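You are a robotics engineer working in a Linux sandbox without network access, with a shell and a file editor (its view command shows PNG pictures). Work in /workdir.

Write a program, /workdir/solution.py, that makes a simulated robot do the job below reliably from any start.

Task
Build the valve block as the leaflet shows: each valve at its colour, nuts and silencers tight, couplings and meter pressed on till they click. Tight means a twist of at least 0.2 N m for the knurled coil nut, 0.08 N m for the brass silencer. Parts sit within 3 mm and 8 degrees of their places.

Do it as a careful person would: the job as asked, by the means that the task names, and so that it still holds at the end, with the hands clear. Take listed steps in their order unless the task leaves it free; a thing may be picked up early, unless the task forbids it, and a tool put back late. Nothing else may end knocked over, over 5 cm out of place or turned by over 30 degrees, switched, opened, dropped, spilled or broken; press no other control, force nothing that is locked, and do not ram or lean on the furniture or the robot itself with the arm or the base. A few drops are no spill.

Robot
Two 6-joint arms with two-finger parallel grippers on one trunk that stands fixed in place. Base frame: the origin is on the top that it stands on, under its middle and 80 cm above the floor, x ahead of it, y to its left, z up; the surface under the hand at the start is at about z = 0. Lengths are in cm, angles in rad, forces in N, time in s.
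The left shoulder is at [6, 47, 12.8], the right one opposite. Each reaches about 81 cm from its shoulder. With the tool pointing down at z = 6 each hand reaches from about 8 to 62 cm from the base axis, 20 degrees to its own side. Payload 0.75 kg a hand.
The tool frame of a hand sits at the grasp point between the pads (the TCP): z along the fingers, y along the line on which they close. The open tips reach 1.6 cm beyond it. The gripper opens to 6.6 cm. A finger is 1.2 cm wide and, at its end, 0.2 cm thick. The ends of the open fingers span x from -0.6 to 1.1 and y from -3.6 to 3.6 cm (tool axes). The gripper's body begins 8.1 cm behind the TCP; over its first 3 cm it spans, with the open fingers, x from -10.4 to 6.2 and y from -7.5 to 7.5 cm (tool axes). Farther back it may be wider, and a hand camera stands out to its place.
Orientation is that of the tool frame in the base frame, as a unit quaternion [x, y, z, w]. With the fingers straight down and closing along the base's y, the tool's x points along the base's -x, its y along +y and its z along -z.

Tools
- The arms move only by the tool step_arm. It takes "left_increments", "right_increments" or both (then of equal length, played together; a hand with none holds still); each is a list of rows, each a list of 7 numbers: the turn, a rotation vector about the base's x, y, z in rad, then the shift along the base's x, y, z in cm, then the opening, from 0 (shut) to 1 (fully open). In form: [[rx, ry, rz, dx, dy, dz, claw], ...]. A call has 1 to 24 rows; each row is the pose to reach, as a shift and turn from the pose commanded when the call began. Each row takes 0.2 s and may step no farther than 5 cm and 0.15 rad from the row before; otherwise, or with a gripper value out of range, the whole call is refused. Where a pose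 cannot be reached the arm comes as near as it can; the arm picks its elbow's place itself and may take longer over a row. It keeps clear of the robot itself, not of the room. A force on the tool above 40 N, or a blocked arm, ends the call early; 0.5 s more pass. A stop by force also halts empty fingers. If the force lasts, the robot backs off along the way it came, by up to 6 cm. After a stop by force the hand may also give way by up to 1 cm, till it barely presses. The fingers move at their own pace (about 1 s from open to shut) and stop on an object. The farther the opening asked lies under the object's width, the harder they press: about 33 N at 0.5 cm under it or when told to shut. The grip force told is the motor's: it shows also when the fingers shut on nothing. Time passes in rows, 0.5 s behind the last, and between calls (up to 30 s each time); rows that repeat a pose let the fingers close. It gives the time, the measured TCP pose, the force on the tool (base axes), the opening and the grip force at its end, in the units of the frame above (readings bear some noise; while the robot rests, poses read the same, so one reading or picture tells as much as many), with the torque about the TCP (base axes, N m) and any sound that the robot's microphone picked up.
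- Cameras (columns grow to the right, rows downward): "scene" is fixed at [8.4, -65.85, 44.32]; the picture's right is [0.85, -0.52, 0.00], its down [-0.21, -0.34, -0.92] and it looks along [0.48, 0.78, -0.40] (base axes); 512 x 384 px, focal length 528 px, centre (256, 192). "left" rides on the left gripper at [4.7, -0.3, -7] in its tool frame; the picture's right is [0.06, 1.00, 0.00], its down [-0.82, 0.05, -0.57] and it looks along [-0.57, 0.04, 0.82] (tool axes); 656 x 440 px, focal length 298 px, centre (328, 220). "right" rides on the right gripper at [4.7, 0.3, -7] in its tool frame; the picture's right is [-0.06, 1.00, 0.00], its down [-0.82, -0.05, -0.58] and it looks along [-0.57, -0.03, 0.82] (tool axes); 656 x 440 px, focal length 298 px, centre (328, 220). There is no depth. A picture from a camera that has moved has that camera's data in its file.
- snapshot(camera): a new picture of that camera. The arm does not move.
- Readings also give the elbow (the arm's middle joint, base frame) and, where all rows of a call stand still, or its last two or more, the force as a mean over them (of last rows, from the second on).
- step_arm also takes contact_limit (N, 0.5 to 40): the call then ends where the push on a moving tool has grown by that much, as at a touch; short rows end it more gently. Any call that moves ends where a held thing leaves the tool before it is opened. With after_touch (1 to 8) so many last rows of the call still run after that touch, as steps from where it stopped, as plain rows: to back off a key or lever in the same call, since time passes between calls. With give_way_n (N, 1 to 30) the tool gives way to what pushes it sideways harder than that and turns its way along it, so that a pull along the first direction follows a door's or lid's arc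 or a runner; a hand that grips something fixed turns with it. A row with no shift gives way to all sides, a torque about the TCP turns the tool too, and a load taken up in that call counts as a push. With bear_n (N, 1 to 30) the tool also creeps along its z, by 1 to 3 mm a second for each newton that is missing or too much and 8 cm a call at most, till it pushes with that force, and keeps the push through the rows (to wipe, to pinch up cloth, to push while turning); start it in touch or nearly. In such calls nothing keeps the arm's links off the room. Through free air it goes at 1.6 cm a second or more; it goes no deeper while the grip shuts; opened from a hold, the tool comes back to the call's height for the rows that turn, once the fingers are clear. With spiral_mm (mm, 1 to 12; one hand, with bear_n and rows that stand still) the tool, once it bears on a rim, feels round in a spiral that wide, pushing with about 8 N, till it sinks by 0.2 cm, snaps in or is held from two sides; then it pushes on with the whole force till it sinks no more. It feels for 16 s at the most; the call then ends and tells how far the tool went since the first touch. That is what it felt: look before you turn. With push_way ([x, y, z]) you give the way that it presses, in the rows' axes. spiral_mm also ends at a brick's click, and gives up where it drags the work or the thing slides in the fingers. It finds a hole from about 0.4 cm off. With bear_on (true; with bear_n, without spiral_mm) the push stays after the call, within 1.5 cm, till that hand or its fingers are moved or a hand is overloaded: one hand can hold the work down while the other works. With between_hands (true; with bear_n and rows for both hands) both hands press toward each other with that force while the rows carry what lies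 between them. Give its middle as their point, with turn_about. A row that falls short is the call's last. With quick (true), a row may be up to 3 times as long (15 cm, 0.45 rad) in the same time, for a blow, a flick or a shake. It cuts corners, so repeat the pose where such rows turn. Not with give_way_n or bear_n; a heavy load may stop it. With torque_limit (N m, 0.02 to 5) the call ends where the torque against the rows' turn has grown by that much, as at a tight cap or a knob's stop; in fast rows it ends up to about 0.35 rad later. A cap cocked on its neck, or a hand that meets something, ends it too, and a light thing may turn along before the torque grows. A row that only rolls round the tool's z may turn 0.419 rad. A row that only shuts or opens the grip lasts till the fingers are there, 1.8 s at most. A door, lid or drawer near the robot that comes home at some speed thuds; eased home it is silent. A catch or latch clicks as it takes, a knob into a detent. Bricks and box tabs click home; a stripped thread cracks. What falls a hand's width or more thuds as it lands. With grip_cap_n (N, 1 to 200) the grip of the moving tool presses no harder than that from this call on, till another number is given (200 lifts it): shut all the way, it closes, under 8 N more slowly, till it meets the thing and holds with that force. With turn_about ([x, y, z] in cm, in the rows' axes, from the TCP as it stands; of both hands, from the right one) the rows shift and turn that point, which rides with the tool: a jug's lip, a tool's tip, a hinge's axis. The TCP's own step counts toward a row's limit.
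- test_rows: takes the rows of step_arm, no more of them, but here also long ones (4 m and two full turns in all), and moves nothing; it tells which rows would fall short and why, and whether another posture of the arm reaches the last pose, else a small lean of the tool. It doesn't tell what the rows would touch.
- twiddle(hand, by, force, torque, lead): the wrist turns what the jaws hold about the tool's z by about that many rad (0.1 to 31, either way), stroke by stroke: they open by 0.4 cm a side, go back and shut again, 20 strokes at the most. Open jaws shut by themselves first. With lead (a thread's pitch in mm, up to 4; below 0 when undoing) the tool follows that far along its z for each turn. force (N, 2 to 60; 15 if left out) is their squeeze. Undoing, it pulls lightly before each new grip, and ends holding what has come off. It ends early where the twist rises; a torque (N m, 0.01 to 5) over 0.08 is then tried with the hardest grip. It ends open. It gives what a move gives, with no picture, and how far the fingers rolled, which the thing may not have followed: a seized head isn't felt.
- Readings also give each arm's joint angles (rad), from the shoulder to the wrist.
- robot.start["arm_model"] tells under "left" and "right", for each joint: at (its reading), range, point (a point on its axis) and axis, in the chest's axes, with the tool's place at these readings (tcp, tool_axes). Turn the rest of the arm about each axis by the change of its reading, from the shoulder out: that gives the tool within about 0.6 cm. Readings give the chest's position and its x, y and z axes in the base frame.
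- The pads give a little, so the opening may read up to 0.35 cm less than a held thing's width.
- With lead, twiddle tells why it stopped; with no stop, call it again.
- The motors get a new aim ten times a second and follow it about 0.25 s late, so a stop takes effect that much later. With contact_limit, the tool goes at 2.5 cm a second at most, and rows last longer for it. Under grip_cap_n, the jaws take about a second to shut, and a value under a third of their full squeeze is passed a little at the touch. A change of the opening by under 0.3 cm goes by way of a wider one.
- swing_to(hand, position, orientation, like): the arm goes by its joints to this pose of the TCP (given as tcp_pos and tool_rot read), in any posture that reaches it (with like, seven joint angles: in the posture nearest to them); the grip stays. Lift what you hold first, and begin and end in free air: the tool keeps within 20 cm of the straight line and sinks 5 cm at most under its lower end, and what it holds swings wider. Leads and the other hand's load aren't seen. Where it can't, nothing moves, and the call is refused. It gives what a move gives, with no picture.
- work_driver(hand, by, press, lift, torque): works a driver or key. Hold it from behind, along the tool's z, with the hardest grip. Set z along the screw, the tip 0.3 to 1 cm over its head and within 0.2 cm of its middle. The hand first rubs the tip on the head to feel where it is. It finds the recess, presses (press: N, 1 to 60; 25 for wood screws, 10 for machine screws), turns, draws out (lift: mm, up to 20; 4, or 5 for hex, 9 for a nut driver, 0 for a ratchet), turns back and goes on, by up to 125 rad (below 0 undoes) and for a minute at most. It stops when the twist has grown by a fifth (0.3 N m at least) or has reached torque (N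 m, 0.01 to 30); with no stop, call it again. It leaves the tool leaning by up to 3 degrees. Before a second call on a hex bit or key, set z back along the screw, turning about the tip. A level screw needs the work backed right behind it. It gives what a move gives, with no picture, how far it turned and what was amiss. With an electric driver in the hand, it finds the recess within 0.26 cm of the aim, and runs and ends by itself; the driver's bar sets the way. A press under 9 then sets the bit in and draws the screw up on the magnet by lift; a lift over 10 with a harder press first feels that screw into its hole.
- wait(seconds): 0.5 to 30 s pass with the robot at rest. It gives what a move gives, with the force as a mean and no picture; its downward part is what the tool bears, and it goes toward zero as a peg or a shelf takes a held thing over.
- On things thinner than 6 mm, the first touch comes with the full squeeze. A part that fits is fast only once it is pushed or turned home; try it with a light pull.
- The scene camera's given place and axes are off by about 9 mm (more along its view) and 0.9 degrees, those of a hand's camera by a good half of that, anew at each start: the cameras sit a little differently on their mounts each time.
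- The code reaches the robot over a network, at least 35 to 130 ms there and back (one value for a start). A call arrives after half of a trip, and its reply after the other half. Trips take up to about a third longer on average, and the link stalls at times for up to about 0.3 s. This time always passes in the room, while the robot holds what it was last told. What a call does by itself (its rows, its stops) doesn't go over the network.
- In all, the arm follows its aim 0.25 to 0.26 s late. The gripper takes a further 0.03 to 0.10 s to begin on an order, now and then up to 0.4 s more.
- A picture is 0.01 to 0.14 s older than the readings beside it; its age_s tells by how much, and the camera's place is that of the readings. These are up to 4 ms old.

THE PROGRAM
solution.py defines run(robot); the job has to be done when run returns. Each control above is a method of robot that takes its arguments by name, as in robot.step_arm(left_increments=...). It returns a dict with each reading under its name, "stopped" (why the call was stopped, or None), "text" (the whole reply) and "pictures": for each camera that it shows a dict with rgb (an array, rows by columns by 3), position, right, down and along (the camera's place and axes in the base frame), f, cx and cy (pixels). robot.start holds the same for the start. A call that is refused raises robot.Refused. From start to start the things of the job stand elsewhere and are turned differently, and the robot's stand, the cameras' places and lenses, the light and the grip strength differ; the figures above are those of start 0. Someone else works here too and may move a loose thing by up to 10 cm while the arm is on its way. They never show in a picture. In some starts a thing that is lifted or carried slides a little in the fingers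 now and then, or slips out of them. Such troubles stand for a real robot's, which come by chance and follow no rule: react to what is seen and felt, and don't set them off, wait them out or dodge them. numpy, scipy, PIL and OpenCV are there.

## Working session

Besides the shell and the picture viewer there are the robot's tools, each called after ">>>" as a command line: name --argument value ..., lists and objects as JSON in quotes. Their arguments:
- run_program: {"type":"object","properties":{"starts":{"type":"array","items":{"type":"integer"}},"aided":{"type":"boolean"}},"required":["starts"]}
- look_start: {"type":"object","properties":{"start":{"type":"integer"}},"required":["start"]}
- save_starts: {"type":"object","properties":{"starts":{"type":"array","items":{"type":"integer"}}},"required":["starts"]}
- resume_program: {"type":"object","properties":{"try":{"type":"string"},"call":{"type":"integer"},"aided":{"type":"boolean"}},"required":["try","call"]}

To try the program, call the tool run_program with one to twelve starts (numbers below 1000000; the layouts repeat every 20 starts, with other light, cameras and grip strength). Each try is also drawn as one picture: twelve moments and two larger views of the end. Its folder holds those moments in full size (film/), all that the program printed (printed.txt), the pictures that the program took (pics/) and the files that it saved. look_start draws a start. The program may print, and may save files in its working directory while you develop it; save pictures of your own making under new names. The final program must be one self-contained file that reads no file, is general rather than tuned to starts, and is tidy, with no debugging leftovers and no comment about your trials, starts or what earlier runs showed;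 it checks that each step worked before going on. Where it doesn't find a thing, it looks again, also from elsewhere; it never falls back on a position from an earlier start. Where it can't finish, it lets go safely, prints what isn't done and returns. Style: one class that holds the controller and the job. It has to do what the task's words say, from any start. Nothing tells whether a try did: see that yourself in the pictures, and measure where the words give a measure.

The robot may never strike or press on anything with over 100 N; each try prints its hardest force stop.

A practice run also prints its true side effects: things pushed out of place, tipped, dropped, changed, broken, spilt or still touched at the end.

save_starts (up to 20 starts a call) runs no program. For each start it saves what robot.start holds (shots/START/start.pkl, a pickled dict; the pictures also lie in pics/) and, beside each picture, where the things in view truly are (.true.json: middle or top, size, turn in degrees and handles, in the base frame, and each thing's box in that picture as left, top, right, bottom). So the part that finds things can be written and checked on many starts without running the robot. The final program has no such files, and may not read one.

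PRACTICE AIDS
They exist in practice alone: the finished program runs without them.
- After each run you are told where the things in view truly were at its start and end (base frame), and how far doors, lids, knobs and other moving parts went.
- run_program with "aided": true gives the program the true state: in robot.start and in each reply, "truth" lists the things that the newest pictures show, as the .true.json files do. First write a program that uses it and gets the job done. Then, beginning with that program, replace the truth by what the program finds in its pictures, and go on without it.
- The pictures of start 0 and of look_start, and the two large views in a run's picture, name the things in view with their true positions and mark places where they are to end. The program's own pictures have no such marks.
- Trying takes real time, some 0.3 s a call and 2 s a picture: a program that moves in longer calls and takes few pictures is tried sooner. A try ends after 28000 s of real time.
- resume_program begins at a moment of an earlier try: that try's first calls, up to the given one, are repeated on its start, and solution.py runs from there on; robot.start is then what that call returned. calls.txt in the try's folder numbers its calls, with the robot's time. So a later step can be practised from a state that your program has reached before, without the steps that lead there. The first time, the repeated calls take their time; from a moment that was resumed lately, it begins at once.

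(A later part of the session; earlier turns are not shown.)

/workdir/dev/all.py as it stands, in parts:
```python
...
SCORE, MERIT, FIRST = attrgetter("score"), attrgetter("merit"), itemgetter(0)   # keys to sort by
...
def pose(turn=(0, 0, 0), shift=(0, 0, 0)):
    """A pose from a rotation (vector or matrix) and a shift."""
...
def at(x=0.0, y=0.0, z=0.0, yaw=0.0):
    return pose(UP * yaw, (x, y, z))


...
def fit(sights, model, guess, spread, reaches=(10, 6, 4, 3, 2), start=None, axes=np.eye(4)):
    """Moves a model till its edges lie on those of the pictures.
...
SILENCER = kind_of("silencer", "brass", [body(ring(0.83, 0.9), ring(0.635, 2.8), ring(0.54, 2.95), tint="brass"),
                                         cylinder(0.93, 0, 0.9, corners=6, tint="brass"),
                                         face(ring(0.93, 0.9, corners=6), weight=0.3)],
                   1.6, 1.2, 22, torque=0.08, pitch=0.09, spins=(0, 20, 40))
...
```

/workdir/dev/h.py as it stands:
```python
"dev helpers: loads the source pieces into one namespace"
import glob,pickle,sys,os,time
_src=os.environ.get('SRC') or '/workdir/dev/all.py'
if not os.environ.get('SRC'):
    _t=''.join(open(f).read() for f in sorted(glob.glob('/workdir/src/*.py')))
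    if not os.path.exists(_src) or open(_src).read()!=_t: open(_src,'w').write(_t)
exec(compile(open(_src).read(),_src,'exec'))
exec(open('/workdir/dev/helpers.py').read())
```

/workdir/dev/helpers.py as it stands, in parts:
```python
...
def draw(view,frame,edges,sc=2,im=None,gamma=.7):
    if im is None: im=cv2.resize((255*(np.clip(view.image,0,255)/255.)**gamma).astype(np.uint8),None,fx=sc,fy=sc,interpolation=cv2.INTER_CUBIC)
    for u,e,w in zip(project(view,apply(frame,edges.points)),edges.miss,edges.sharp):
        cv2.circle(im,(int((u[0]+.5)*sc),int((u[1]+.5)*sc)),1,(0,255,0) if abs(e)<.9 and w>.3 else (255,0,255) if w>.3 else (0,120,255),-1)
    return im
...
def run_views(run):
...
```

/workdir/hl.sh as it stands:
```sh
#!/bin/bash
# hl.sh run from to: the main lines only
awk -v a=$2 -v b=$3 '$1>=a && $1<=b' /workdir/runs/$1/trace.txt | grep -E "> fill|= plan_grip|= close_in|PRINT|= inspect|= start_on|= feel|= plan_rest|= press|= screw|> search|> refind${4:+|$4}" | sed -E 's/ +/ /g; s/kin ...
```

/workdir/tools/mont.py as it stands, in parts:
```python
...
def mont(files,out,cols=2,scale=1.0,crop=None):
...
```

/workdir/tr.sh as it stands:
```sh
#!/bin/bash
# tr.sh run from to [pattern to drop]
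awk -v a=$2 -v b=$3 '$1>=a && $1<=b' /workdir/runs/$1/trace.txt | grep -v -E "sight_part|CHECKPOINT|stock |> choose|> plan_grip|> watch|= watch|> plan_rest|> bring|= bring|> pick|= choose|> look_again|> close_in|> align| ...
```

View /tmp/a.png

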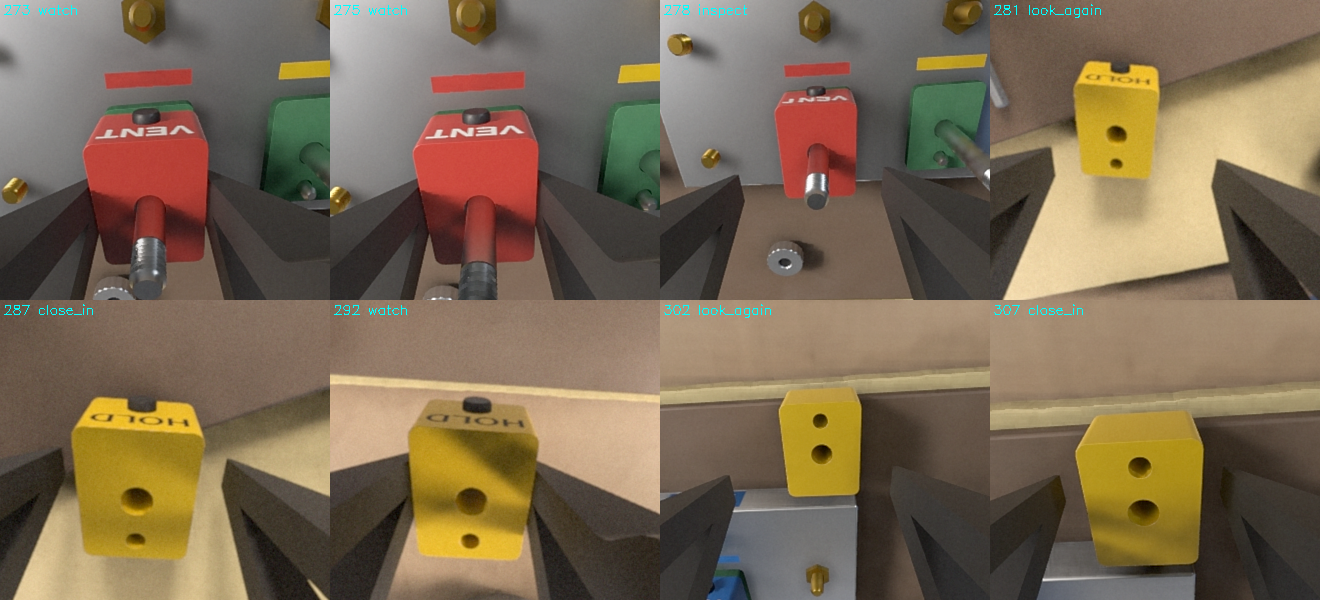

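```bash
cd /workdir; ./hl.sh 022_start602 160 290 "held <" | cut -c1-170 | head -48
```

```text
 161 219.3 held <0.23 -0.00 1.59 y0 t0.0> part at <-0.01 0.04 7.40 y0 t0.3> drift [-0. -0.02 0.01] TRUE [35.0, -5.0, 12.3] y-90.0 t0 foot 7.40
 164 221.9 held <0.23 -0.01 1.59 y0 t0.0> part at <-0.02 -0.01 6.33 y-0 t0.9> drift [-0.01 -0.03 -0.04] TRUE [35.0, -5.0, 11.2] y-90.0 t1 foot 6.30
 164 221.9 = feel_for_peg True 
 164 221.9 = start_on_peg True
 166 225.8 held <0.23 -0.00 1.58 y0 t0.0> part at <-0.03 -0.02 1.62 y0 t0.2> drift [-0.02 -0.01 0.03] TRUE [35.0, -5.1, 6.4] y-90.0 t0 foot 1.60
 168 227.4 held <0.23 -0.00 1.58 y0 t0.0> part at <-0.03 -0.01 0.64 y0 t0.2> drift [0. 0.03 0.02] TRUE [35.0, -5.1, 5.4] y-90.0 t0 foot 0.60
 171 231.3 = inspect <0.00 0.00 0.09 y1 t0.0> 
 171 231.3 PRINT gasket fitted
 171 231.3 > fill blue valve@(0, 6.0, 0.6)
 171 231.3 = plan_grip {cost=6.12 left grip=<0.00 0.30 2.45 y90 t0.0> direct=False w4.30 room=1.81} 
 174 237.5 = plan_grip {cost=6.13 left grip=<0.00 0.30 2.45 y90 t0.0> direct=False w4.30 room=1.80} 
 181 245.2 = close_in {blue valve pose=<0.31 0.00 2.40 y90 t0.0> w4.00} 
 182 247.1 = plan_rest <-5.52 17.06 -2.20 y0 t0.0> 
 184 252.0 held <0.28 0.02 2.42 y90 t0.0> part at <-5.45 18.64 5.17 y0 t1.2> drift [-0.03 -0.06 -0. ] TRUE [29.6, 13.6, 11.0] y-90.0 t1 foot 5.20
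 190 260.8 = plan_grip {cost=6.94 left grip=<0.00 0.30 2.45 y90 t0.0> direct=False w4.30 room=1.73} 
 192 261.7 = plan_grip {cost=6.94 left grip=<0.00 0.30 2.45 y90 t0.0> direct=False w4.30 room=1.65} 
 197 267.3 = close_in {blue valve pose=<0.29 0.00 2.50 y90 t0.0> w4.00} 
 198 269.1 = plan_rest <-5.52 17.06 -2.20 y0 t0.0> 
 200 271.2 held <0.26 0.03 2.58 y90 t0.0> part at <-5.66 19.03 4.90 y-0 t0.3> drift [-0.07 -0.04 -0.03] TRUE [29.4, 14.0, 10.7] y-90.0 t0 foot 4.90
 204 277.9 = plan_grip {cost=6.95 left grip=<0.00 0.30 2.45 y90 t0.0> direct=False w4.30 room=1.73} 
 206 279.2 = plan_grip {cost=6.94 left grip=<0.00 0.30 2.45 y90 t0.0> direct=False w4.30 room=1.68} 
 210 283.9 = close_in {blue valve pose=<0.36 0.00 2.30 y90 t0.0> w4.00} 
 211 285.8 = plan_rest <-5.52 17.06 -2.20 y0 t0.0> 
 213 286.9 held <0.41 0.02 2.37 y90 t0.0> part at <-5.40 18.68 4.93 y0 t0.4> drift [-0.05 -0.02 -0. ] TRUE [29.7, 13.6, 10.7] y-90.0 t1 foot 4.90
 217 293.5 = plan_grip {cost=6.96 left grip=<0.00 0.30 2.45 y90 t0.0> direct=False w4.30 room=1.73} 
 219 294.9 = plan_grip {cost=6.94 left grip=<0.00 0.30 2.45 y90 t0.0> direct=False w4.30 room=1.64} 
 225 301.4 = close_in {blue valve pose=<0.35 0.00 2.41 y90 t0.0> w4.00} 
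 226 303.2 = plan_rest <-5.52 17.06 -2.20 y0 t0.0> 
 228 304.3 held <0.31 0.04 2.47 y90 t0.0> part at <-5.40 19.03 4.86 y-0 t0.3> drift [-0.05 -0.02 0.01] TRUE [29.7, 14.0, 10.7] y-91.0 t0 foot 4.90
 232 311.4 = plan_grip {cost=6.94 left grip=<0.00 0.30 2.45 y90 t0.0> direct=False w4.30 room=1.73} 
 234 312.8 = plan_grip {cost=6.95 left grip=<0.00 0.30 2.45 y90 t0.0> direct=False w4.30 room=1.68} 
 238 317.0 = close_in {blue valve pose=<0.39 0.00 2.34 y90 t0.0> w4.00} 
 239 318.8 = plan_rest <-5.52 17.06 -2.20 y0 t0.0> 
 241 319.8 held <0.37 0.04 2.41 y90 t0.0> part at <-5.51 18.67 4.97 y-0 t0.7> drift [-0.06 -0.01 -0.01] TRUE [29.6, 13.6, 10.8] y-91.0 t1 foot 5.00
 247 328.5 = plan_grip {cost=6.94 left grip=<0.00 0.30 2.45 y90 t0.0> direct=False w4.30 room=1.73} 
 249 329.4 = plan_grip {cost=6.96 left grip=<0.00 0.30 2.45 y90 t0.0> direct=False w4.30 room=1.69} 
 257 337.6 = close_in {blue valve pose=<0.29 0.00 2.32 y90 t0.0> w4.00} 
 258 339.4 = plan_rest <-5.52 17.06 -2.20 y0 t0.0> 
 260 341.4 held <0.32 0.02 2.36 y89 t0.0> part at <-5.40 18.79 5.09 y0 t0.6> drift [-0.01 -0.06 -0.02] TRUE [29.7, 13.8, 10.9] y-90.0 t1 foot 5.10
 264 348.2 = plan_grip {cost=6.95 left grip=<0.00 0.30 2.45 y90 t0.0> direct=False w4.30 room=1.73} 
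 266 349.2 = plan_grip {cost=6.94 left grip=<0.00 0.30 2.45 y90 t0.0> direct=False w4.30 room=1.64} 
 273 356.8 = close_in {blue valve pose=<0.29 0.00 2.44 y90 t0.0> w4.00} 
 274 358.6 = plan_rest <-5.52 17.06 -2.20 y0 t0.0> 
 276 359.6 held <0.22 0.04 2.46 y89 t0.0> part at <-5.34 18.87 5.05 y1 t0.6> drift [-0.07 -0.02 0. ] TRUE [29.8, 13.8, 10.9] y-90.0 t1 foot 5.00
 280 366.4 PRINT blue valve: it doesn't go on
 282 370.0 = plan_grip {cost=6.64 left grip=<-0.00 -0.30 2.45 y-90 t0.0> direct=False w4.30 room=1.33} 
 285 377.4 = plan_grip {cost=6.68 left grip=<-0.00 -0.30 2.45 y-90 t0.0> direct=False w4.30 room=1.33} 
```

```bash
cd /workdir; for a in "603 134 146" "606 318 330" "600 330 342"; do set -- $a; echo == $1; ./tr.sh 022_start$1 $2 $3 | cut -c1-175 | head -16; done
```

```text
== 603
 134 186.9 step l 4 <-1.21 19.06 2.85 y-0 t0.1> F [1.1, -0.8, 3.3] Mz -0.01 w 5.19 q6 0.56/0.56 
 135 188.3 step l 4 <-1.29 19.14 0.28 y-0 t0.2> F [1.2, -0.8, 4.2] Mz 0.0 w 5.19 q6 0.56/0.57 
 136 189.3 step l 2 <-1.36 19.20 0.01 y0 t0.3> F [-3.1, 2.1, 0.9] Mz 0.03 w 5.19 q6 0.57/0.57 
 137 190.3 step l 2 <-1.35 19.20 0.06 y-0 t0.3> F [-6.7, 3.3, -0.9] Mz 0.02 w 5.19 q6 0.56/0.56 
 138 191.3 step l 2 <-1.26 19.08 0.18 y-0 t0.2> F [-4.6, 2.6, -1.8] Mz -0.09 w 5.19 q6 0.56/0.56 
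 139 191.3 note close 0.91 <-1.43 19.02 -2.20 y-0 t1.9>
 140 192.7 step l 1 <-1.21 19.04 0.20 y0 t0.4> F [-7.3, 4.2, -0.3] Mz 0.04 w 3.09 q6 0.56/0.56 
 140 192.7 = close_in {kind=blue valve pose=<0.20 0.00 2.40 y0 t0.0> width=3.09} 
 141 194.5 step l 6 <-1.02 19.05 4.72 y0 t0.1> F [-0.2, -0.3, -7.4] Mz 0.06 w 3.09 q6 0.57/0.56 
 141 194.5 = pick (left, True) 
 141 194.5 > start_on_peg left blue valve@(0, 6.0, 0.6)
 142 196.8 step l 8 <0.71 8.55 10.78 y0 t0.9> F [8.3, -7.7, 0.8] Mz -0.02 w 0.0 q6 0.76/0.76 row 8 : the held thing left the tool
 142 196.8 ! start_on_peg Setback('it slipped out of the fingers')
 142 196.8 ! bring Setback('it slipped out of the fingers')
 142 196.8 PRINT blue valve: it slipped out of the fingers
 142 196.8 > let_go blue valve@(0, 6.0, 0.6) False
== 606
 318 520.5 step r 7 <-8.74 12.84 6.75 y-0 t1.3> F [3.9, 8.9, 2.2] Mz 0.03 w 5.2 q6 1.19/1.19 
 319 520.5 = plan_grip {cost=0.45 hand=right grip=<0.30 0.00 2.45 y0 t0.0> direct=True width=3.20 opening=5.20 room=1.33} 
 320 522.3 step r 4 <-8.74 12.87 3.51 y0 t1.1> F [-0.5, -0.9, 2.6] Mz -0.02 w 5.2 q6 1.19/1.19 
 321 523.3 step r 2 <-8.70 12.66 2.87 y0 t0.1> F [-2.2, -6.8, 0.3] Mz 0.02 w 5.2 q6 1.18/1.18 
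 322 524.7 step r 4 <-8.50 12.87 0.27 y0 t0.1> F [0.0, 1.8, 3.9] Mz -0.04 w 5.2 q6 1.18/1.18 
 323 525.7 step r 2 <-8.50 12.82 0.26 y0 t0.0> F [0.8, 3.2, -1.0] Mz -0.01 w 5.2 q6 1.18/1.18 
 324 525.7 note close 0.89 <-8.93 12.78 -2.32 y0 t2.5>
 325 527.0 step r 1 <-8.49 12.79 0.27 y0 t0.2> F [0.8, 2.3, -0.4] Mz 0.01 w 3.09 q6 1.18/1.18 
 325 527.0 = close_in {kind=yellow valve pose=<0.47 0.00 2.59 y0 t0.0> width=3.09} 
 326 528.8 step r 6 <-8.53 12.64 3.76 y0 t1.1> F [0.0, 2.8, -4.5] Mz 0.03 w 3.09 q6 1.18/1.18 
 326 528.8 = pick (right, True) 
 326 528.8 > start_on_peg right yellow valve@(0, 0.0, 0.6)
 327 531.2 step r 9 <0.82 0.13 12.13 y-0 t0.6> F [9.4, 10.6, 2.4] Mz -0.01 w 0.0 q6 0.90/0.90 
 327 531.2 ! start_on_peg Setback('it slipped out of the fingers')
 327 531.2 ! bring Setback('it slipped out of the fingers')
 327 531.2 PRINT yellow valve: it slipped out of the fingers
== 600
 330 447.5 step l 3 <20.71 18.32 1.13 y-22 t0.9> F [11.8, -6.8, 1.1] Mz 0.04 w 5.03 q6 0.03/0.03 
 331 448.5 step l 2 <20.71 18.32 1.14 y-22 t0.9> F [8.0, -4.1, -1.4] Mz -0.01 w 5.03 q6 0.03/0.03 
 332 449.6 step l 2 <20.83 18.28 1.54 y-22 t0.4> F [10.8, -6.1, -2.6] Mz 0.01 w 5.03 q6 0.03/0.03 
 333 451.0 step l 4 <21.00 18.27 -0.35 y-22 t0.6> F [1.0, 0.0, 2.8] Mz 0.02 w 5.03 q6 0.03/0.03 
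 334 452.0 step l 2 <20.97 18.28 -0.76 y-22 t0.3> F [-8.2, 5.0, 0.0] Mz -0.04 w 5.03 q6 0.03/0.03 
 335 452.0 note close 0.81 <20.59 18.40 -3.02 y-7 t0.3>
 336 453.4 step l 1 <20.97 18.29 -0.77 y-22 t0.3> F [-2.2, 1.6, 3.2] Mz 0.03 w 2.83 q6 0.03/0.03 
 336 453.4 = close_in {kind=coil pose=<0.37 0.00 2.25 y-15 t0.0> width=2.83} 
 337 455.2 step l 6 <20.92 18.38 3.03 y-22 t0.7> F [2.2, -2.0, -4.5] Mz -0.01 w 2.06 q6 0.03/0.03 
 337 455.2 = pick (left, True) 
 337 455.2 > start_on_peg left coil@(0, 0.0, 3.2)
 338 456.3 step l 12 <20.87 18.44 4.70 y-22 t0.2> F [0.6, 0.4, 2.5] Mz 0.04 w 0.0 q6 0.03/0.03 row 3 : the held thing left the tool
 338 456.3 ! start_on_peg Setback('it slipped out of the fingers')
 338 456.3 ! bring Setback('it slipped out of the fingers')
 338 456.3 PRINT coil: it slipped out of the fingers
 338 456.3 > let_go coil@(0, 0.0, 3.2) False
```

```bash
cd /workdir; ./hl.sh 022_start613 820 1120 "held <|> wind_back|= tighten" | cut -c1-130 | head -70
```

```text
 821 1230.2 = feel_for_peg False 
 826 1234.4 held <0.18 0.04 2.53 y-13 t0.0> part at <1.13 -11.65 1.32 y73 t0.4> drift [-0.01 0.07 0.01] TRUE [25.6, -16.8, 3.8] y7
 828 1235.9 held <0.17 0.04 2.53 y-13 t0.0> part at <1.10 -11.80 1.18 y73 t0.1> drift [-0.01 0.07 -0.01] TRUE [25.6, -16.8, 3.8] y
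 832 1241.1 held <0.02 -0.02 2.53 y-13 t0.0> part at <1.30 -11.71 0.13 y73 t1.2> drift [ 0.02 0.05 -0.01] TRUE [25.5, -16.8, 3.8] 
 832 1241.1 = feel_for_peg True 
 832 1241.1 = start_on_peg True
 833 1246.8 > wind_back right silencer@(1.1, -11.8, 0) 0.09
 845 1261.7 = close_in {silencer pose=<0.02 0.00 2.78 y176 t0.0> w1.78} 
 846 1269.5 PRINT silencer: the fingers slide off it
 852 1279.2 = inspect <1.10 -11.80 0.10 y20 t0.0> 
 860 1288.4 = close_in {silencer pose=<-0.07 0.00 2.80 y-18 t0.0> w1.39} 
 861 1291.4 > wind_back right silencer@(1.1, -11.8, 0) 0.08
 872 1304.6 = close_in {silencer pose=<0.18 -0.00 2.61 y-174 t0.0> w1.44} 
 873 1310.0 > wind_back right silencer@(1.1, -11.8, 0) 0
 881 1320.5 = close_in {silencer pose=<0.07 0.00 2.79 y-150 t0.0> w1.39} 
 884 1328.2 = tighten 0.14 
 884 1328.2 = screw_home True 
 888 1332.1 = inspect <1.10 -11.80 0.26 y39 t0.0> 
 888 1332.1 PRINT silencer fitted
 888 1332.1 > fill silencer@(-4.1, -11.8, 0)
 888 1332.1 = plan_grip {cost=0.48 right grip=<0.04 0.07 2.75 y60 t0.0> direct=True w1.60 room=1.22} 
 890 1335.5 = plan_grip {cost=0.53 right grip=<0.04 0.07 2.75 y60 t0.0> direct=True w1.60 room=0.82} 
 894 1340.9 = close_in {silencer pose=<0.04 0.00 2.56 y62 t0.0> w1.56} 
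 897 1346.0 held <0.04 0.05 3.11 y62 t0.0> part at <-4.06 -11.88 8.01 y-61 t1.2> drift [ 0.1 -0.12 0. ] TRUE [24.1, -11.9, 14.4] y
 903 1352.0 held <0.11 -0.05 3.11 y62 t0.0> part at <-4.24 -11.89 1.16 y-61 t0.2> drift [-0.04 0.01 0.05] TRUE [23.9, -11.8, 7.6] 
 907 1355.6 held <0.11 0.04 3.01 y62 t0.0> part at <-4.18 -11.72 1.27 y-61 t0.2> drift [-0.01 -0. 0.01] TRUE [24.0, -11.8, 7.6] y-
 911 1361.0 held <0.11 0.02 3.01 y62 t0.0> part at <-4.08 -11.77 0.67 y-62 t1.3> drift [-0.04 -0.02 -0. ] TRUE [24.1, -11.8, 7.0] 
 913 1363.9 = feel_for_peg False 
 919 1369.0 held <0.11 0.01 3.01 y62 t0.0> part at <-4.01 -11.80 1.26 y-62 t0.2> drift [-0.01 -0.01 -0.01] TRUE [24.2, -11.8, 7.6]
 923 1373.9 held <0.11 -0.01 3.01 y62 t0.0> part at <-4.06 -11.94 0.66 y-62 t1.0> drift [-0.06 -0.02 0.04] TRUE [24.1, -11.9, 7.0]
 925 1376.7 = feel_for_peg False 
 931 1381.8 held <0.11 -0.02 3.02 y62 t0.0> part at <-4.08 -11.78 1.08 y-62 t0.2> drift [-0.02 -0.01 -0.04] TRUE [24.1, -11.8, 7.4
 936 1403.7 held <0.18 -0.03 3.02 y62 t0.0> part at <-4.36 -11.81 0.60 y-63 t0.9> drift [-0.09 0.04 0.01] TRUE [24.0, -11.7, 6.9] 
 938 1406.5 = feel_for_peg True 
 938 1406.5 = start_on_peg True
 939 1409.7 > wind_back right silencer@(-4.1, -11.8, 0) 0.34
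 961 1433.1 PRINT silencer: it isn't between the fingers
 968 1448.8 > search silencer
 993 1472.8 = plan_grip {cost=9.26 right grip=<-1.00 -0.01 1.66 y1 t80.0> direct=False w1.60 room=0.26} 
 996 1484.3 = plan_grip {cost=9.94 right grip=<-0.97 -0.02 1.48 y1 t70.0> direct=False w1.60 room=0.22} 
1004 1494.0 = close_in {silencer pose=<1.71 0.00 0.43 y-0 t70.0> w1.80} 
1005 1495.9 = plan_rest <-2.98 -26.60 -1.23 y15 t90.0> 
1007 1500.0 held <1.81 0.05 0.43 y2 t70.0> part at <-1.35 -25.88 6.76 y15 t89.5> drift [-0.01 0. -0. ] TRUE [28.2, -25.5, 11.1] y1
1011 1507.9 = plan_grip {cost=5.62 right grip=<-0.71 -0.00 2.45 y0 t50.0> direct=False w1.60 room=3.44} 
1013 1512.3 = plan_grip {cost=5.49 right grip=<-0.82 0.06 2.32 y-4 t60.0> direct=False w1.60 room=3.66} 
1017 1517.0 = close_in {silencer pose=<1.68 0.00 1.74 y1 t60.0> w1.78} 
1018 1518.8 = plan_rest <-2.98 -26.60 -2.09 y14 t7.0> 
1020 1524.5 held <1.66 0.05 1.74 y3 t60.0> part at <-1.89 -26.02 6.89 y13 t6.8> drift [-0.03 -0.01 0.05] TRUE [26.6, -25.9, 12.7] 
1025 1534.2 = plan_grip {cost=0.69 right grip=<0.08 0.00 2.75 y0 t0.0> direct=True w1.60 room=5.70} 
1027 1538.7 = plan_grip {cost=0.10 right grip=<0.08 0.00 2.75 y0 t0.0> direct=True w1.60 room=5.70} 
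1032 1544.9 = close_in {silencer pose=<0.05 0.00 2.84 y-54 t0.0> w1.42} 
1034 1548.8 PRINT silencer: it slipped out of the fingers
1038 1551.6 > search silencer
1063 1575.5 = plan_grip {cost=6.97 right grip=<-0.97 0.06 2.00 y-4 t100.0> direct=False w1.60 room=1.11} 
1066 1584.8 = plan_grip {cost=7.48 right grip=<-1.00 0.04 1.83 y-2 t90.0> direct=False w1.60 room=2.06} 
1075 1594.3 = close_in {silencer pose=<1.87 0.00 1.10 y1 t90.0> w1.78} 
1076 1596.1 = plan_rest <-2.51 -26.60 -1.25 y16 t90.0> 
1078 1600.9 held <1.96 -0.01 1.10 y1 t90.0> part at <-0.55 -26.15 5.78 y16 t88.9> drift [ 0.04 0.04 -0.1 ] TRUE [28.9, -25.7, 10.1
1082 1608.9 = plan_grip {cost=5.62 right grip=<-0.71 0.02 2.45 y-1 t50.0> direct=False w1.60 room=3.73} 
1084 1612.2 = plan_grip {cost=5.04 right grip=<-0.71 0.03 2.45 y-2 t50.0> direct=False w1.60 room=3.77} 
1092 1621.3 = close_in {silencer pose=<1.39 -0.00 2.14 y1 t50.0> w1.39} 
1093 1623.1 = plan_rest <-2.51 -26.60 -2.20 y14 t0.0> 
1095 1628.6 held <1.75 0.01 2.23 y1 t57.1> part at <-1.43 -26.02 6.71 y14 t6.1> drift [-0.1 0.04 0.06] TRUE [27.1, -25.8, 12.5] y4
1099 1638.0 = plan_grip {cost=0.69 right grip=<0.08 0.00 2.75 y0 t0.0> direct=True w1.60 room=5.70} 
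1101 1642.8 = plan_grip {cost=0.13 right grip=<0.08 -0.02 2.75 y-15 t0.0> direct=True w1.60 room=5.70} 
1105 1647.8 = close_in {silencer pose=<0.07 0.00 2.58 y-7 t0.0> w1.56} 
1108 1652.1 held <-0.06 -0.00 2.58 y-7 t0.0> part at <-4.04 -11.91 8.15 y7 t0.8> drift [0.01 0.1 0.01] TRUE [24.4, -11.8, 14.3] y5
1114 1658.3 held <-0.06 0.00 2.58 y-7 t0.0> part at <-4.29 -11.89 0.97 y7 t0.5> drift [-0.09 0.02 0.07] TRUE [24.2, -11.8, 7.1] y5
1116 1659.9 held <-0.06 0.00 2.58 y-7 t0.0> part at <-4.13 -11.76 1.15 y7 t0.4> drift [0.02 0.04 0.01] TRUE [24.3, -11.7, 7.3] y58
1120 1664.8 held <-0.07 -0.02 2.58 y-7 t0.0> part at <-4.00 -11.81 0.30 y7 t1.2> drift [-0.03 -0.03 0.02] TRUE [24.4, -11.7, 6.4] 
```

```bash
cd /workdir; ./tr.sh 022_start613 891 897 | cut -c1-150; cat > /tmp/t9.py <<'E'
exec(open('/workdir/dev/h.py').read())
G=run_views('022_start613'); ims=[]; k=SILENCER
v=G(893); ims.append((255*(cv2.resize(v.rgb,None,fx=3,fy=3,interpolation=cv2.INTER_CUBIC)/255)**.7).astype(np.uint8)[250:800,800:1250])
for n in (897,903):
    v=G(n); held=G.meta[897]['held'][1]; axes=pose(held[:3,:3].T,k.middle)
    for name,ac,al,st in (('across',.3,.002,(0,0)),('along',.002,.3,(0,0)),('along+',.002,.3,(0,.45)),('free',.3,.3,(0,0)),('free+',.3,.3,(0,.45)),('freex',.3,.3,(.25,0))):
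        f=max((fit([(v,inv(v.eye),v.hidden)],m,held,[.0005,.0005,.02,ac,.1,al],(14,8,4,3,2),at(st[0],0,st[1])@held,axes) for m in k.close_ups),key=SCORE)
        print(n,name,f.pose[:3,3].round(2),round(f.score,2))
        if n==897 and name in('across','along+','free+'): ims.append(draw(v,inv(v.eye)@f.pose,f.edges[0],3)[250:800,800:1250])
mont(ims,'/tmp/a.png',4)
E
python /tmp/t9.py
```

```text
 891 1337.9 step r 4 <-2.78 -16.73 3.02 y53 t0.4> F [0.5, 0.2, 4.4] Mz 0.01 w 3.6 q6 0.07/0.07 
 892 1339.4 step r 4 <-2.71 -16.65 0.44 y53 t0.3> F [0.1, 0.0, 3.2] Mz 0.01 w 3.6 q6 0.06/0.06 
 893 1339.4 note close 0.77 <-2.76 -16.65 -2.19 y-8 t1.7>
 894 1340.9 step r 1 <-2.80 -16.61 0.38 y53 t0.2> F [0.7, 0.9, 3.8] Mz 0.05 w 1.56 q6 0.06/0.06 
 894 1340.9 = close_in {kind=silencer pose=<0.04 0.00 2.56 y62 t0.0> width=1.56} 
 895 1342.7 step r 6 <-2.80 -16.80 4.56 y53 t0.2> F [0.1, -0.5, -5.2] Mz -0.01 w 1.56 q6 0.05/0.06 
 895 1342.7 = pick (right, True) [1.1s]
 895 1342.7 > start_on_peg right silencer@(-4.1, -11.8, 0)
 896 1346.0 step r 13 <-4.10 -11.75 11.12 y1 t1.3> F [-4.7, -8.1, -4.0] Mz 0.03 w 1.44 q6 1.07/1.08 
 897 1346.0 held <0.04 0.05 3.11 y62 t0.0> part at <-4.06 -11.88 8.01 y-61 t1.2> drift [ 0.1 -0.12 0. ] TRUE [24.1, -11.9, 14.4] y-1.0 t5 foot 8.40
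897 across [0.34 0.07 2.56] 0.35
897 along [0.04 0.05 3.11] 0.39
897 along+ [0.04 0.05 3.11] 0.39
897 free [0.26 0.07 2.79] 0.58
897 free+ [0.26 0.07 2.79] 0.58
897 freex [0.27 0.07 2.78] 0.57
903 across [0.42 0.1  2.56] 0.51
903 along [0.04 0.05 3.11] 0.42
903 along+ [0.04 0.05 3.11] 0.42
903 free [0.31 0.08 2.73] 0.61
903 free+ [0.31 0.08 2.73] 0.61
903 freex [0.31 0.08 2.72] 0.61
```

View /tmp/a.png

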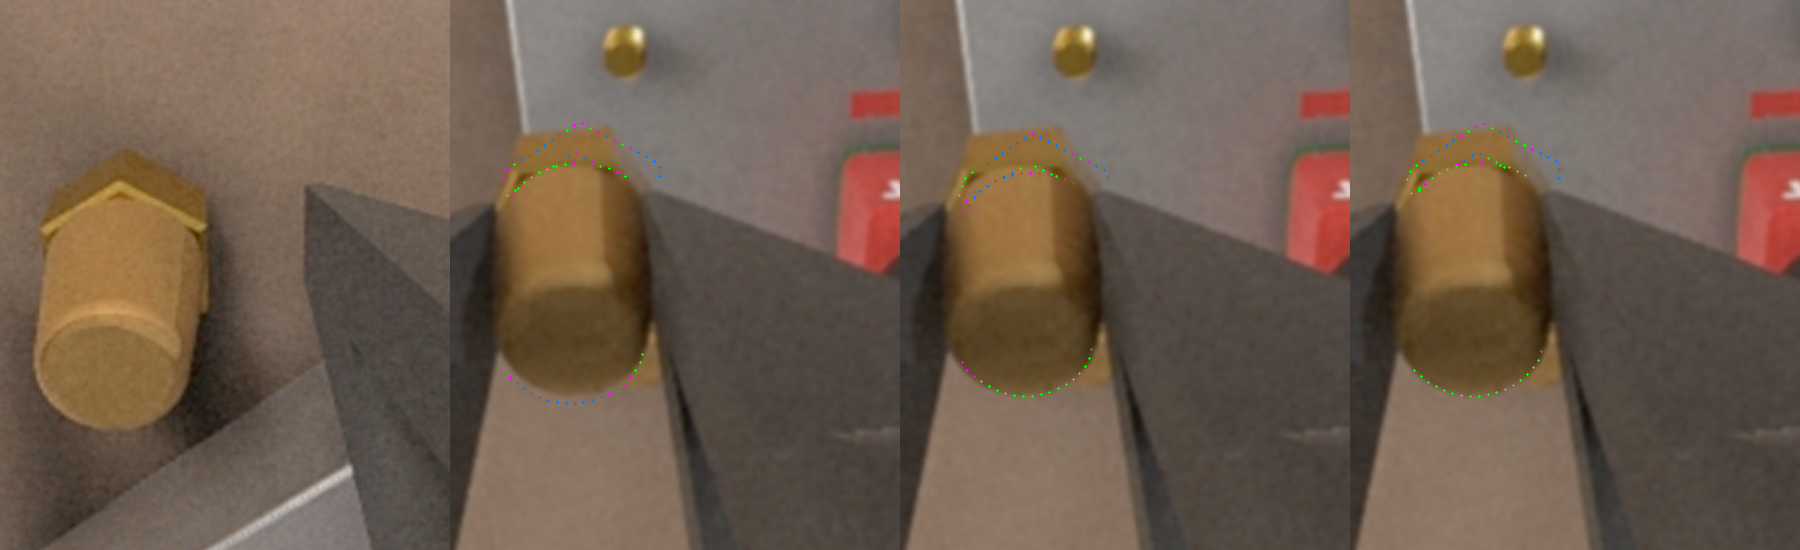

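```bash
cd /workdir && wc -l src/*.py && cat src/a_geo.py src/b_fit.py
```

```text
   76 src/a_geo.py
  168 src/b_fit.py
   70 src/c_arm.py
  147 src/d_models.py
  243 src/e_find.py
  380 src/f_job.py
  265 src/g_stock.py
  423 src/h_work.py
 1772 total
"""Builds the valve block with two soft arms that are guided by their hand cameras.

Lengths are in cm. A pose is a 4x4 matrix, a twist is [turn, shift].
"""
from collections import namedtuple
from contextlib import suppress
from functools import cache
from itertools import product
from operator import attrgetter, itemgetter
from types import SimpleNamespace

import cv2
import numpy as np
from numpy.linalg import inv, norm
from scipy.spatial import ConvexHull
from scipy.spatial.transform import Rotation

DEG = np.pi / 180
UP = np.array([0.0, 0.0, 1.0])
SCORE, MERIT, FIRST = attrgetter("score"), attrgetter("merit"), itemgetter(0)   # keys to sort by


# ---------------------------------------------------------------- geometry

def pose(turn=(0, 0, 0), shift=(0, 0, 0)):
    """A pose from a rotation (vector or matrix) and a shift."""
    result = np.eye(4)
    turn = np.array(turn, float)
    result[:3, :3] = turn if turn.ndim == 2 else cv2.Rodrigues(turn)[0]
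    result[:3, 3] = shift
    return result


def at(x=0.0, y=0.0, z=0.0, yaw=0.0):
    return pose(UP * yaw, (x, y, z))


def apply(frame, points):
    return np.asarray(points, float) @ frame[:3, :3].T + frame[:3, 3]


def twist(start, end):
    """The turn and the shift that lead from one pose to another, in their common axes."""
    turn = Rotation.from_matrix(end[:3, :3] @ start[:3, :3].T).as_rotvec()
    return np.r_[turn, end[:3, 3] - start[:3, 3]]


def moved(frame, step):
    return pose(pose(step[:3])[:3, :3] @ frame[:3, :3], frame[:3, 3] + step[3:])


def raised(frame, height):
    return at(z=height) @ frame


def tilt_of(frame):
    return np.arccos(np.clip(frame[2, 2], -1, 1))


def yaw_of(frame):
    return np.arctan2(frame[1, 0] - frame[0, 1], frame[0, 0] + frame[1, 1])


def heading_of(tool):
    """The yaw of a tool that points down, taken from the line on which its fingers close."""
    return np.arctan2(-tool[0, 1], tool[1, 1])


def wrapped(angle):
    return (angle + np.pi) % (2 * np.pi) - np.pi


def pointing(place, yaw=0.0, pitch=0.0, roll=0.0):
    """A tool pose with the fingers down; a positive pitch points them away from the camera."""
    turn = Rotation.from_euler("ZYX", [yaw, -pitch, roll])
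    return pose(turn.as_matrix() @ np.diag([-1.0, 1.0, -1.0]), place)


# ---------------------------------------------------------------- outlines in pictures

# A model is a list of convex shapes. A body shows its outline and hides what is behind it,
# a face shows its rim from the front. The tint is what a shape has more of than its surroundings.
Shape = namedtuple("Shape", "points tint weight planes")
TINTS = {"any": (0, 0, 0), "red": (1, -.7, -.3), "yellow": (.5, .5, -1), "blue": (-1, 0, 1),
         "green": (-.8, 1, -.2), "brass": (.7, .3, -1), "dark": (-.4, -.4, -.4), "light": (.4, .4, .4)}


def body(*layers, tint="any", weight=1.0):
    points = np.vstack(layers)
    return Shape(points, tint, weight, np.unique(ConvexHull(points).equations.round(5), axis=0))


def face(points, tint="any", weight=1.0):
    return Shape(np.array(points, float), tint, weight, None)


def ring(radius, z, x=0.0, y=0.0, corners=28):
    angle = np.arange(corners) * 2 * np.pi / corners
    return np.c_[x + radius * np.cos(angle), y + radius * np.sin(angle), np.full(corners, z)]


def rectangle(x0, x1, y0, y1, z):
    return np.array([[x0, y0, z], [x1, y0, z], [x1, y1, z], [x0, y1, z]], float)


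def placed(model, frame, weight=1.0):
    result = []
    for shape in model:
        planes = None if shape.planes is None else shape.planes @ inv(frame)
        result.append(Shape(apply(frame, shape.points), shape.tint, shape.weight * weight, planes))
    return result


def project(view, points):
    return points[..., :2] / np.maximum(points[..., 2:], 0.3) * view.focal + view.centre


def silhouette(view, model, frame, grow=0):
    """The pixels that a model covers; frame is its pose in the camera's axes."""
    mask = np.zeros(view.image.shape[:2], np.uint8)
    for shape in model:
        points = apply(frame, shape.points)
        if points[:, 2].max() > 1:
            cv2.fillConvexPoly(mask, cv2.convexHull(project(view, points).round().astype(np.int32)), 1)
    return cv2.dilate(mask, np.ones((2 * grow + 1,) * 2)) > 0


def behind(planes, eye, points):
    """Which points a convex body hides from the eye."""
    start = planes[:, :3] @ eye + planes[:, 3] - 0.02
    rate = (points - eye) @ planes[:, :3].T + 1e-12
    enter = np.where(rate < 0, -start / rate, 0).max(1)
    leave = np.where(rate > 0, -start / rate, 1).min(1)
    return (enter < leave) & (enter < 0.993)


def outline(view, model, frame, hidden=None):
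    """Points on a model's visible edges, with their normals in the picture, tints and weights."""
    eye = inv(frame)[:3, 3]
    rows = [np.zeros((0, 10))]
    for index, shape in enumerate(model):
        corners = shape.points
        seen = apply(frame, corners)
        if shape.weight == 0 or seen[:, 2].min() < 1:
            continue
        if shape.planes is None:
            normal = np.cross(corners[1] - corners[0], corners[2] - corners[1])
            if normal @ (eye - corners[0]) < 0.15 * norm(normal) * norm(eye - corners[0]):
                continue
        pixels = project(view, seen)
        first = cv2.convexHull(pixels.astype(np.float32), returnPoints=False).ravel()
        second = np.roll(first, -1)
        lengths = norm(pixels[second] - pixels[first], axis=1)
        ends = np.r_[0, np.cumsum(lengths)]
        along = np.arange(1.5, ends[-1], max(3, ends[-1] / 250))
        side = np.searchsorted(ends, along) - 1
        a, b = first[side], second[side]
        share = (along - ends[side]) / lengths[side]
        share = share * seen[a, 2] / (share * seen[a, 2] + (1 - share) * seen[b, 2])
        points = corners[a] + share[:, None] * (corners[b] - corners[a])
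        normals = (pixels[b] - pixels[a])[:, ::-1] * [1, -1] / lengths[side, None]
        normals *= np.sign(np.sum(normals * (pixels[a] - pixels.mean(0)), 1))[:, None]
        rows.append(np.c_[points, normals, np.tile([*TINTS[shape.tint], shape.weight, index], (len(a), 1))])
    rows = np.vstack(rows)
    pixels = project(view, apply(frame, rows[:, :3])).round().astype(int)
    inside = np.all((pixels > 3) & (pixels < np.array(view.image.shape[1::-1]) - 4), 1)
    if hidden is not None:
        inside[inside] = ~hidden[pixels[inside, 1], pixels[inside, 0]]
    rows = rows[inside]
    for index, shape in enumerate(model):
        if shape.planes is not None:
            rows = rows[~behind(shape.planes, eye, rows[:, :3]) | (rows[:, 9] == index)]
    return SimpleNamespace(points=rows[:, :3], normals=rows[:, 3:5], tints=rows[:, 5:8],
                           weights=rows[:, 8], shapes=rows[:, 9].astype(int))


def edge_strength(drops, tints):
    """How well the drops in colour from inside to outside suit each edge's tint."""
    return np.where(tints.any(1)[:, None], np.einsum("nsc,nc->ns", drops, tints),
                    0.6 * np.sqrt(np.einsum("nsc,nsc->ns", drops, drops)))


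def nearest_edges(view, pixels, normals, tints, reach):
    """How far along each normal the best edge lies, and how strong it is."""
    steps = np.arange(-reach - 1, reach + 1.01, 0.5)
    profile = 0
    for aside in (-1, 0, 1):
        grid = pixels[:, None] + steps[:, None] * normals[:, None] + aside * (normals[:, ::-1] * [1, -1])[:, None]
        profile = profile + cv2.remap(view.image, grid.astype(np.float32), None, cv2.INTER_LINEAR,
                                      borderMode=cv2.BORDER_REPLICATE) / 3
    drop, steps = profile[:, :-2] - profile[:, 2:], steps[1:-1]
    strength = edge_strength(drop, tints)
    middle = strength[:, 1:-1]
    merit = np.where((middle >= strength[:, 2:]) & (middle > strength[:, :-2]),
                     middle * np.exp(-0.8 * (steps[1:-1] / reach) ** 2), -1)
    best, every = merit.argmax(1) + 1, np.arange(len(pixels))
    before, peak, after = (strength[every, best + k] for k in (-1, 0, 1))
    shift = np.clip(0.5 * (before - after) / np.minimum(before - 2 * peak + after, -1e-6), -0.5, 0.5)
    return steps[best] + 0.5 * shift, np.where(merit.max(1) > 0, peak, 0)


def fit(sights, model, guess, spread, reaches=(10, 6, 4, 3, 2), start=None, axes=np.eye(4)):
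    """Moves a model till its edges lie on those of the pictures.

    A sight is (view, pose of the guess's parent frame in the camera, mask of hidden pixels).
    The spread says how far the pose may lie from the guess, as a twist in axes that ride with the model.
    """
    frame = guess if start is None else start
    scaled = np.kron(np.eye(2), axes[:3, :3].T)
    scaled[3:, :3] = axes[:3, :3].T @ np.cross(np.eye(3), axes[:3, 3]).T
    scaled /= np.array(spread)[:, None]
    prior = scaled.T @ scaled
    result = SimpleNamespace(pose=frame, score=0.0, count=0, information=prior, edges=[])
    for reach in reaches:
        found = []
        for view, parent, hidden in sights:
            edges = outline(view, model, parent @ frame, hidden)
            if len(edges.points):
                pixels = project(view, apply(parent @ frame, edges.points))
                shift, strength = nearest_edges(view, pixels, edges.normals, edges.tints, reach)
                edges.goal = np.sum(pixels * edges.normals, 1) + shift
                edges.sharp = np.clip((strength - 1.5) / 5, 0, 1)
                found.append((view, parent, edges))
        if not found:
            return result
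        for step in range(4):
            information, pull = prior.copy(), prior @ twist(np.eye(4), inv(frame) @ guess)
            for view, parent, edges in found:
                seen = apply(parent @ frame, edges.points)
                edges.miss = edges.goal - np.sum(project(view, seen) * edges.normals, 1)
                slope = np.c_[edges.normals, -np.sum(edges.normals * seen[:, :2], 1) / seen[:, 2]]
                slope = slope * view.focal / seen[:, 2:] @ (parent @ frame)[:3, :3]
                slope = np.c_[np.cross(edges.points, slope), slope]
                trust = edges.weights * edges.sharp / (1 + (edges.miss / max(0.6, reach / (1.5 + step))) ** 2) ** 2
                information += slope.T @ (slope * trust[:, None])
                pull += slope.T @ (trust * edges.miss)
            change = np.linalg.solve(information, pull)
            frame = frame @ pose(change[:3], change[3:])
    result.edges = [edges for _, _, edges in found]
    weights = np.concatenate([edges.weights for edges in result.edges])
    hits = np.concatenate([edges.sharp / (1 + (edges.miss / 1.1) ** 4) for edges in result.edges])
    result.pose, result.information, result.count = frame, information, weights.sum()
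    result.score = weights @ hits / (weights.sum() + 5)
    return result
```

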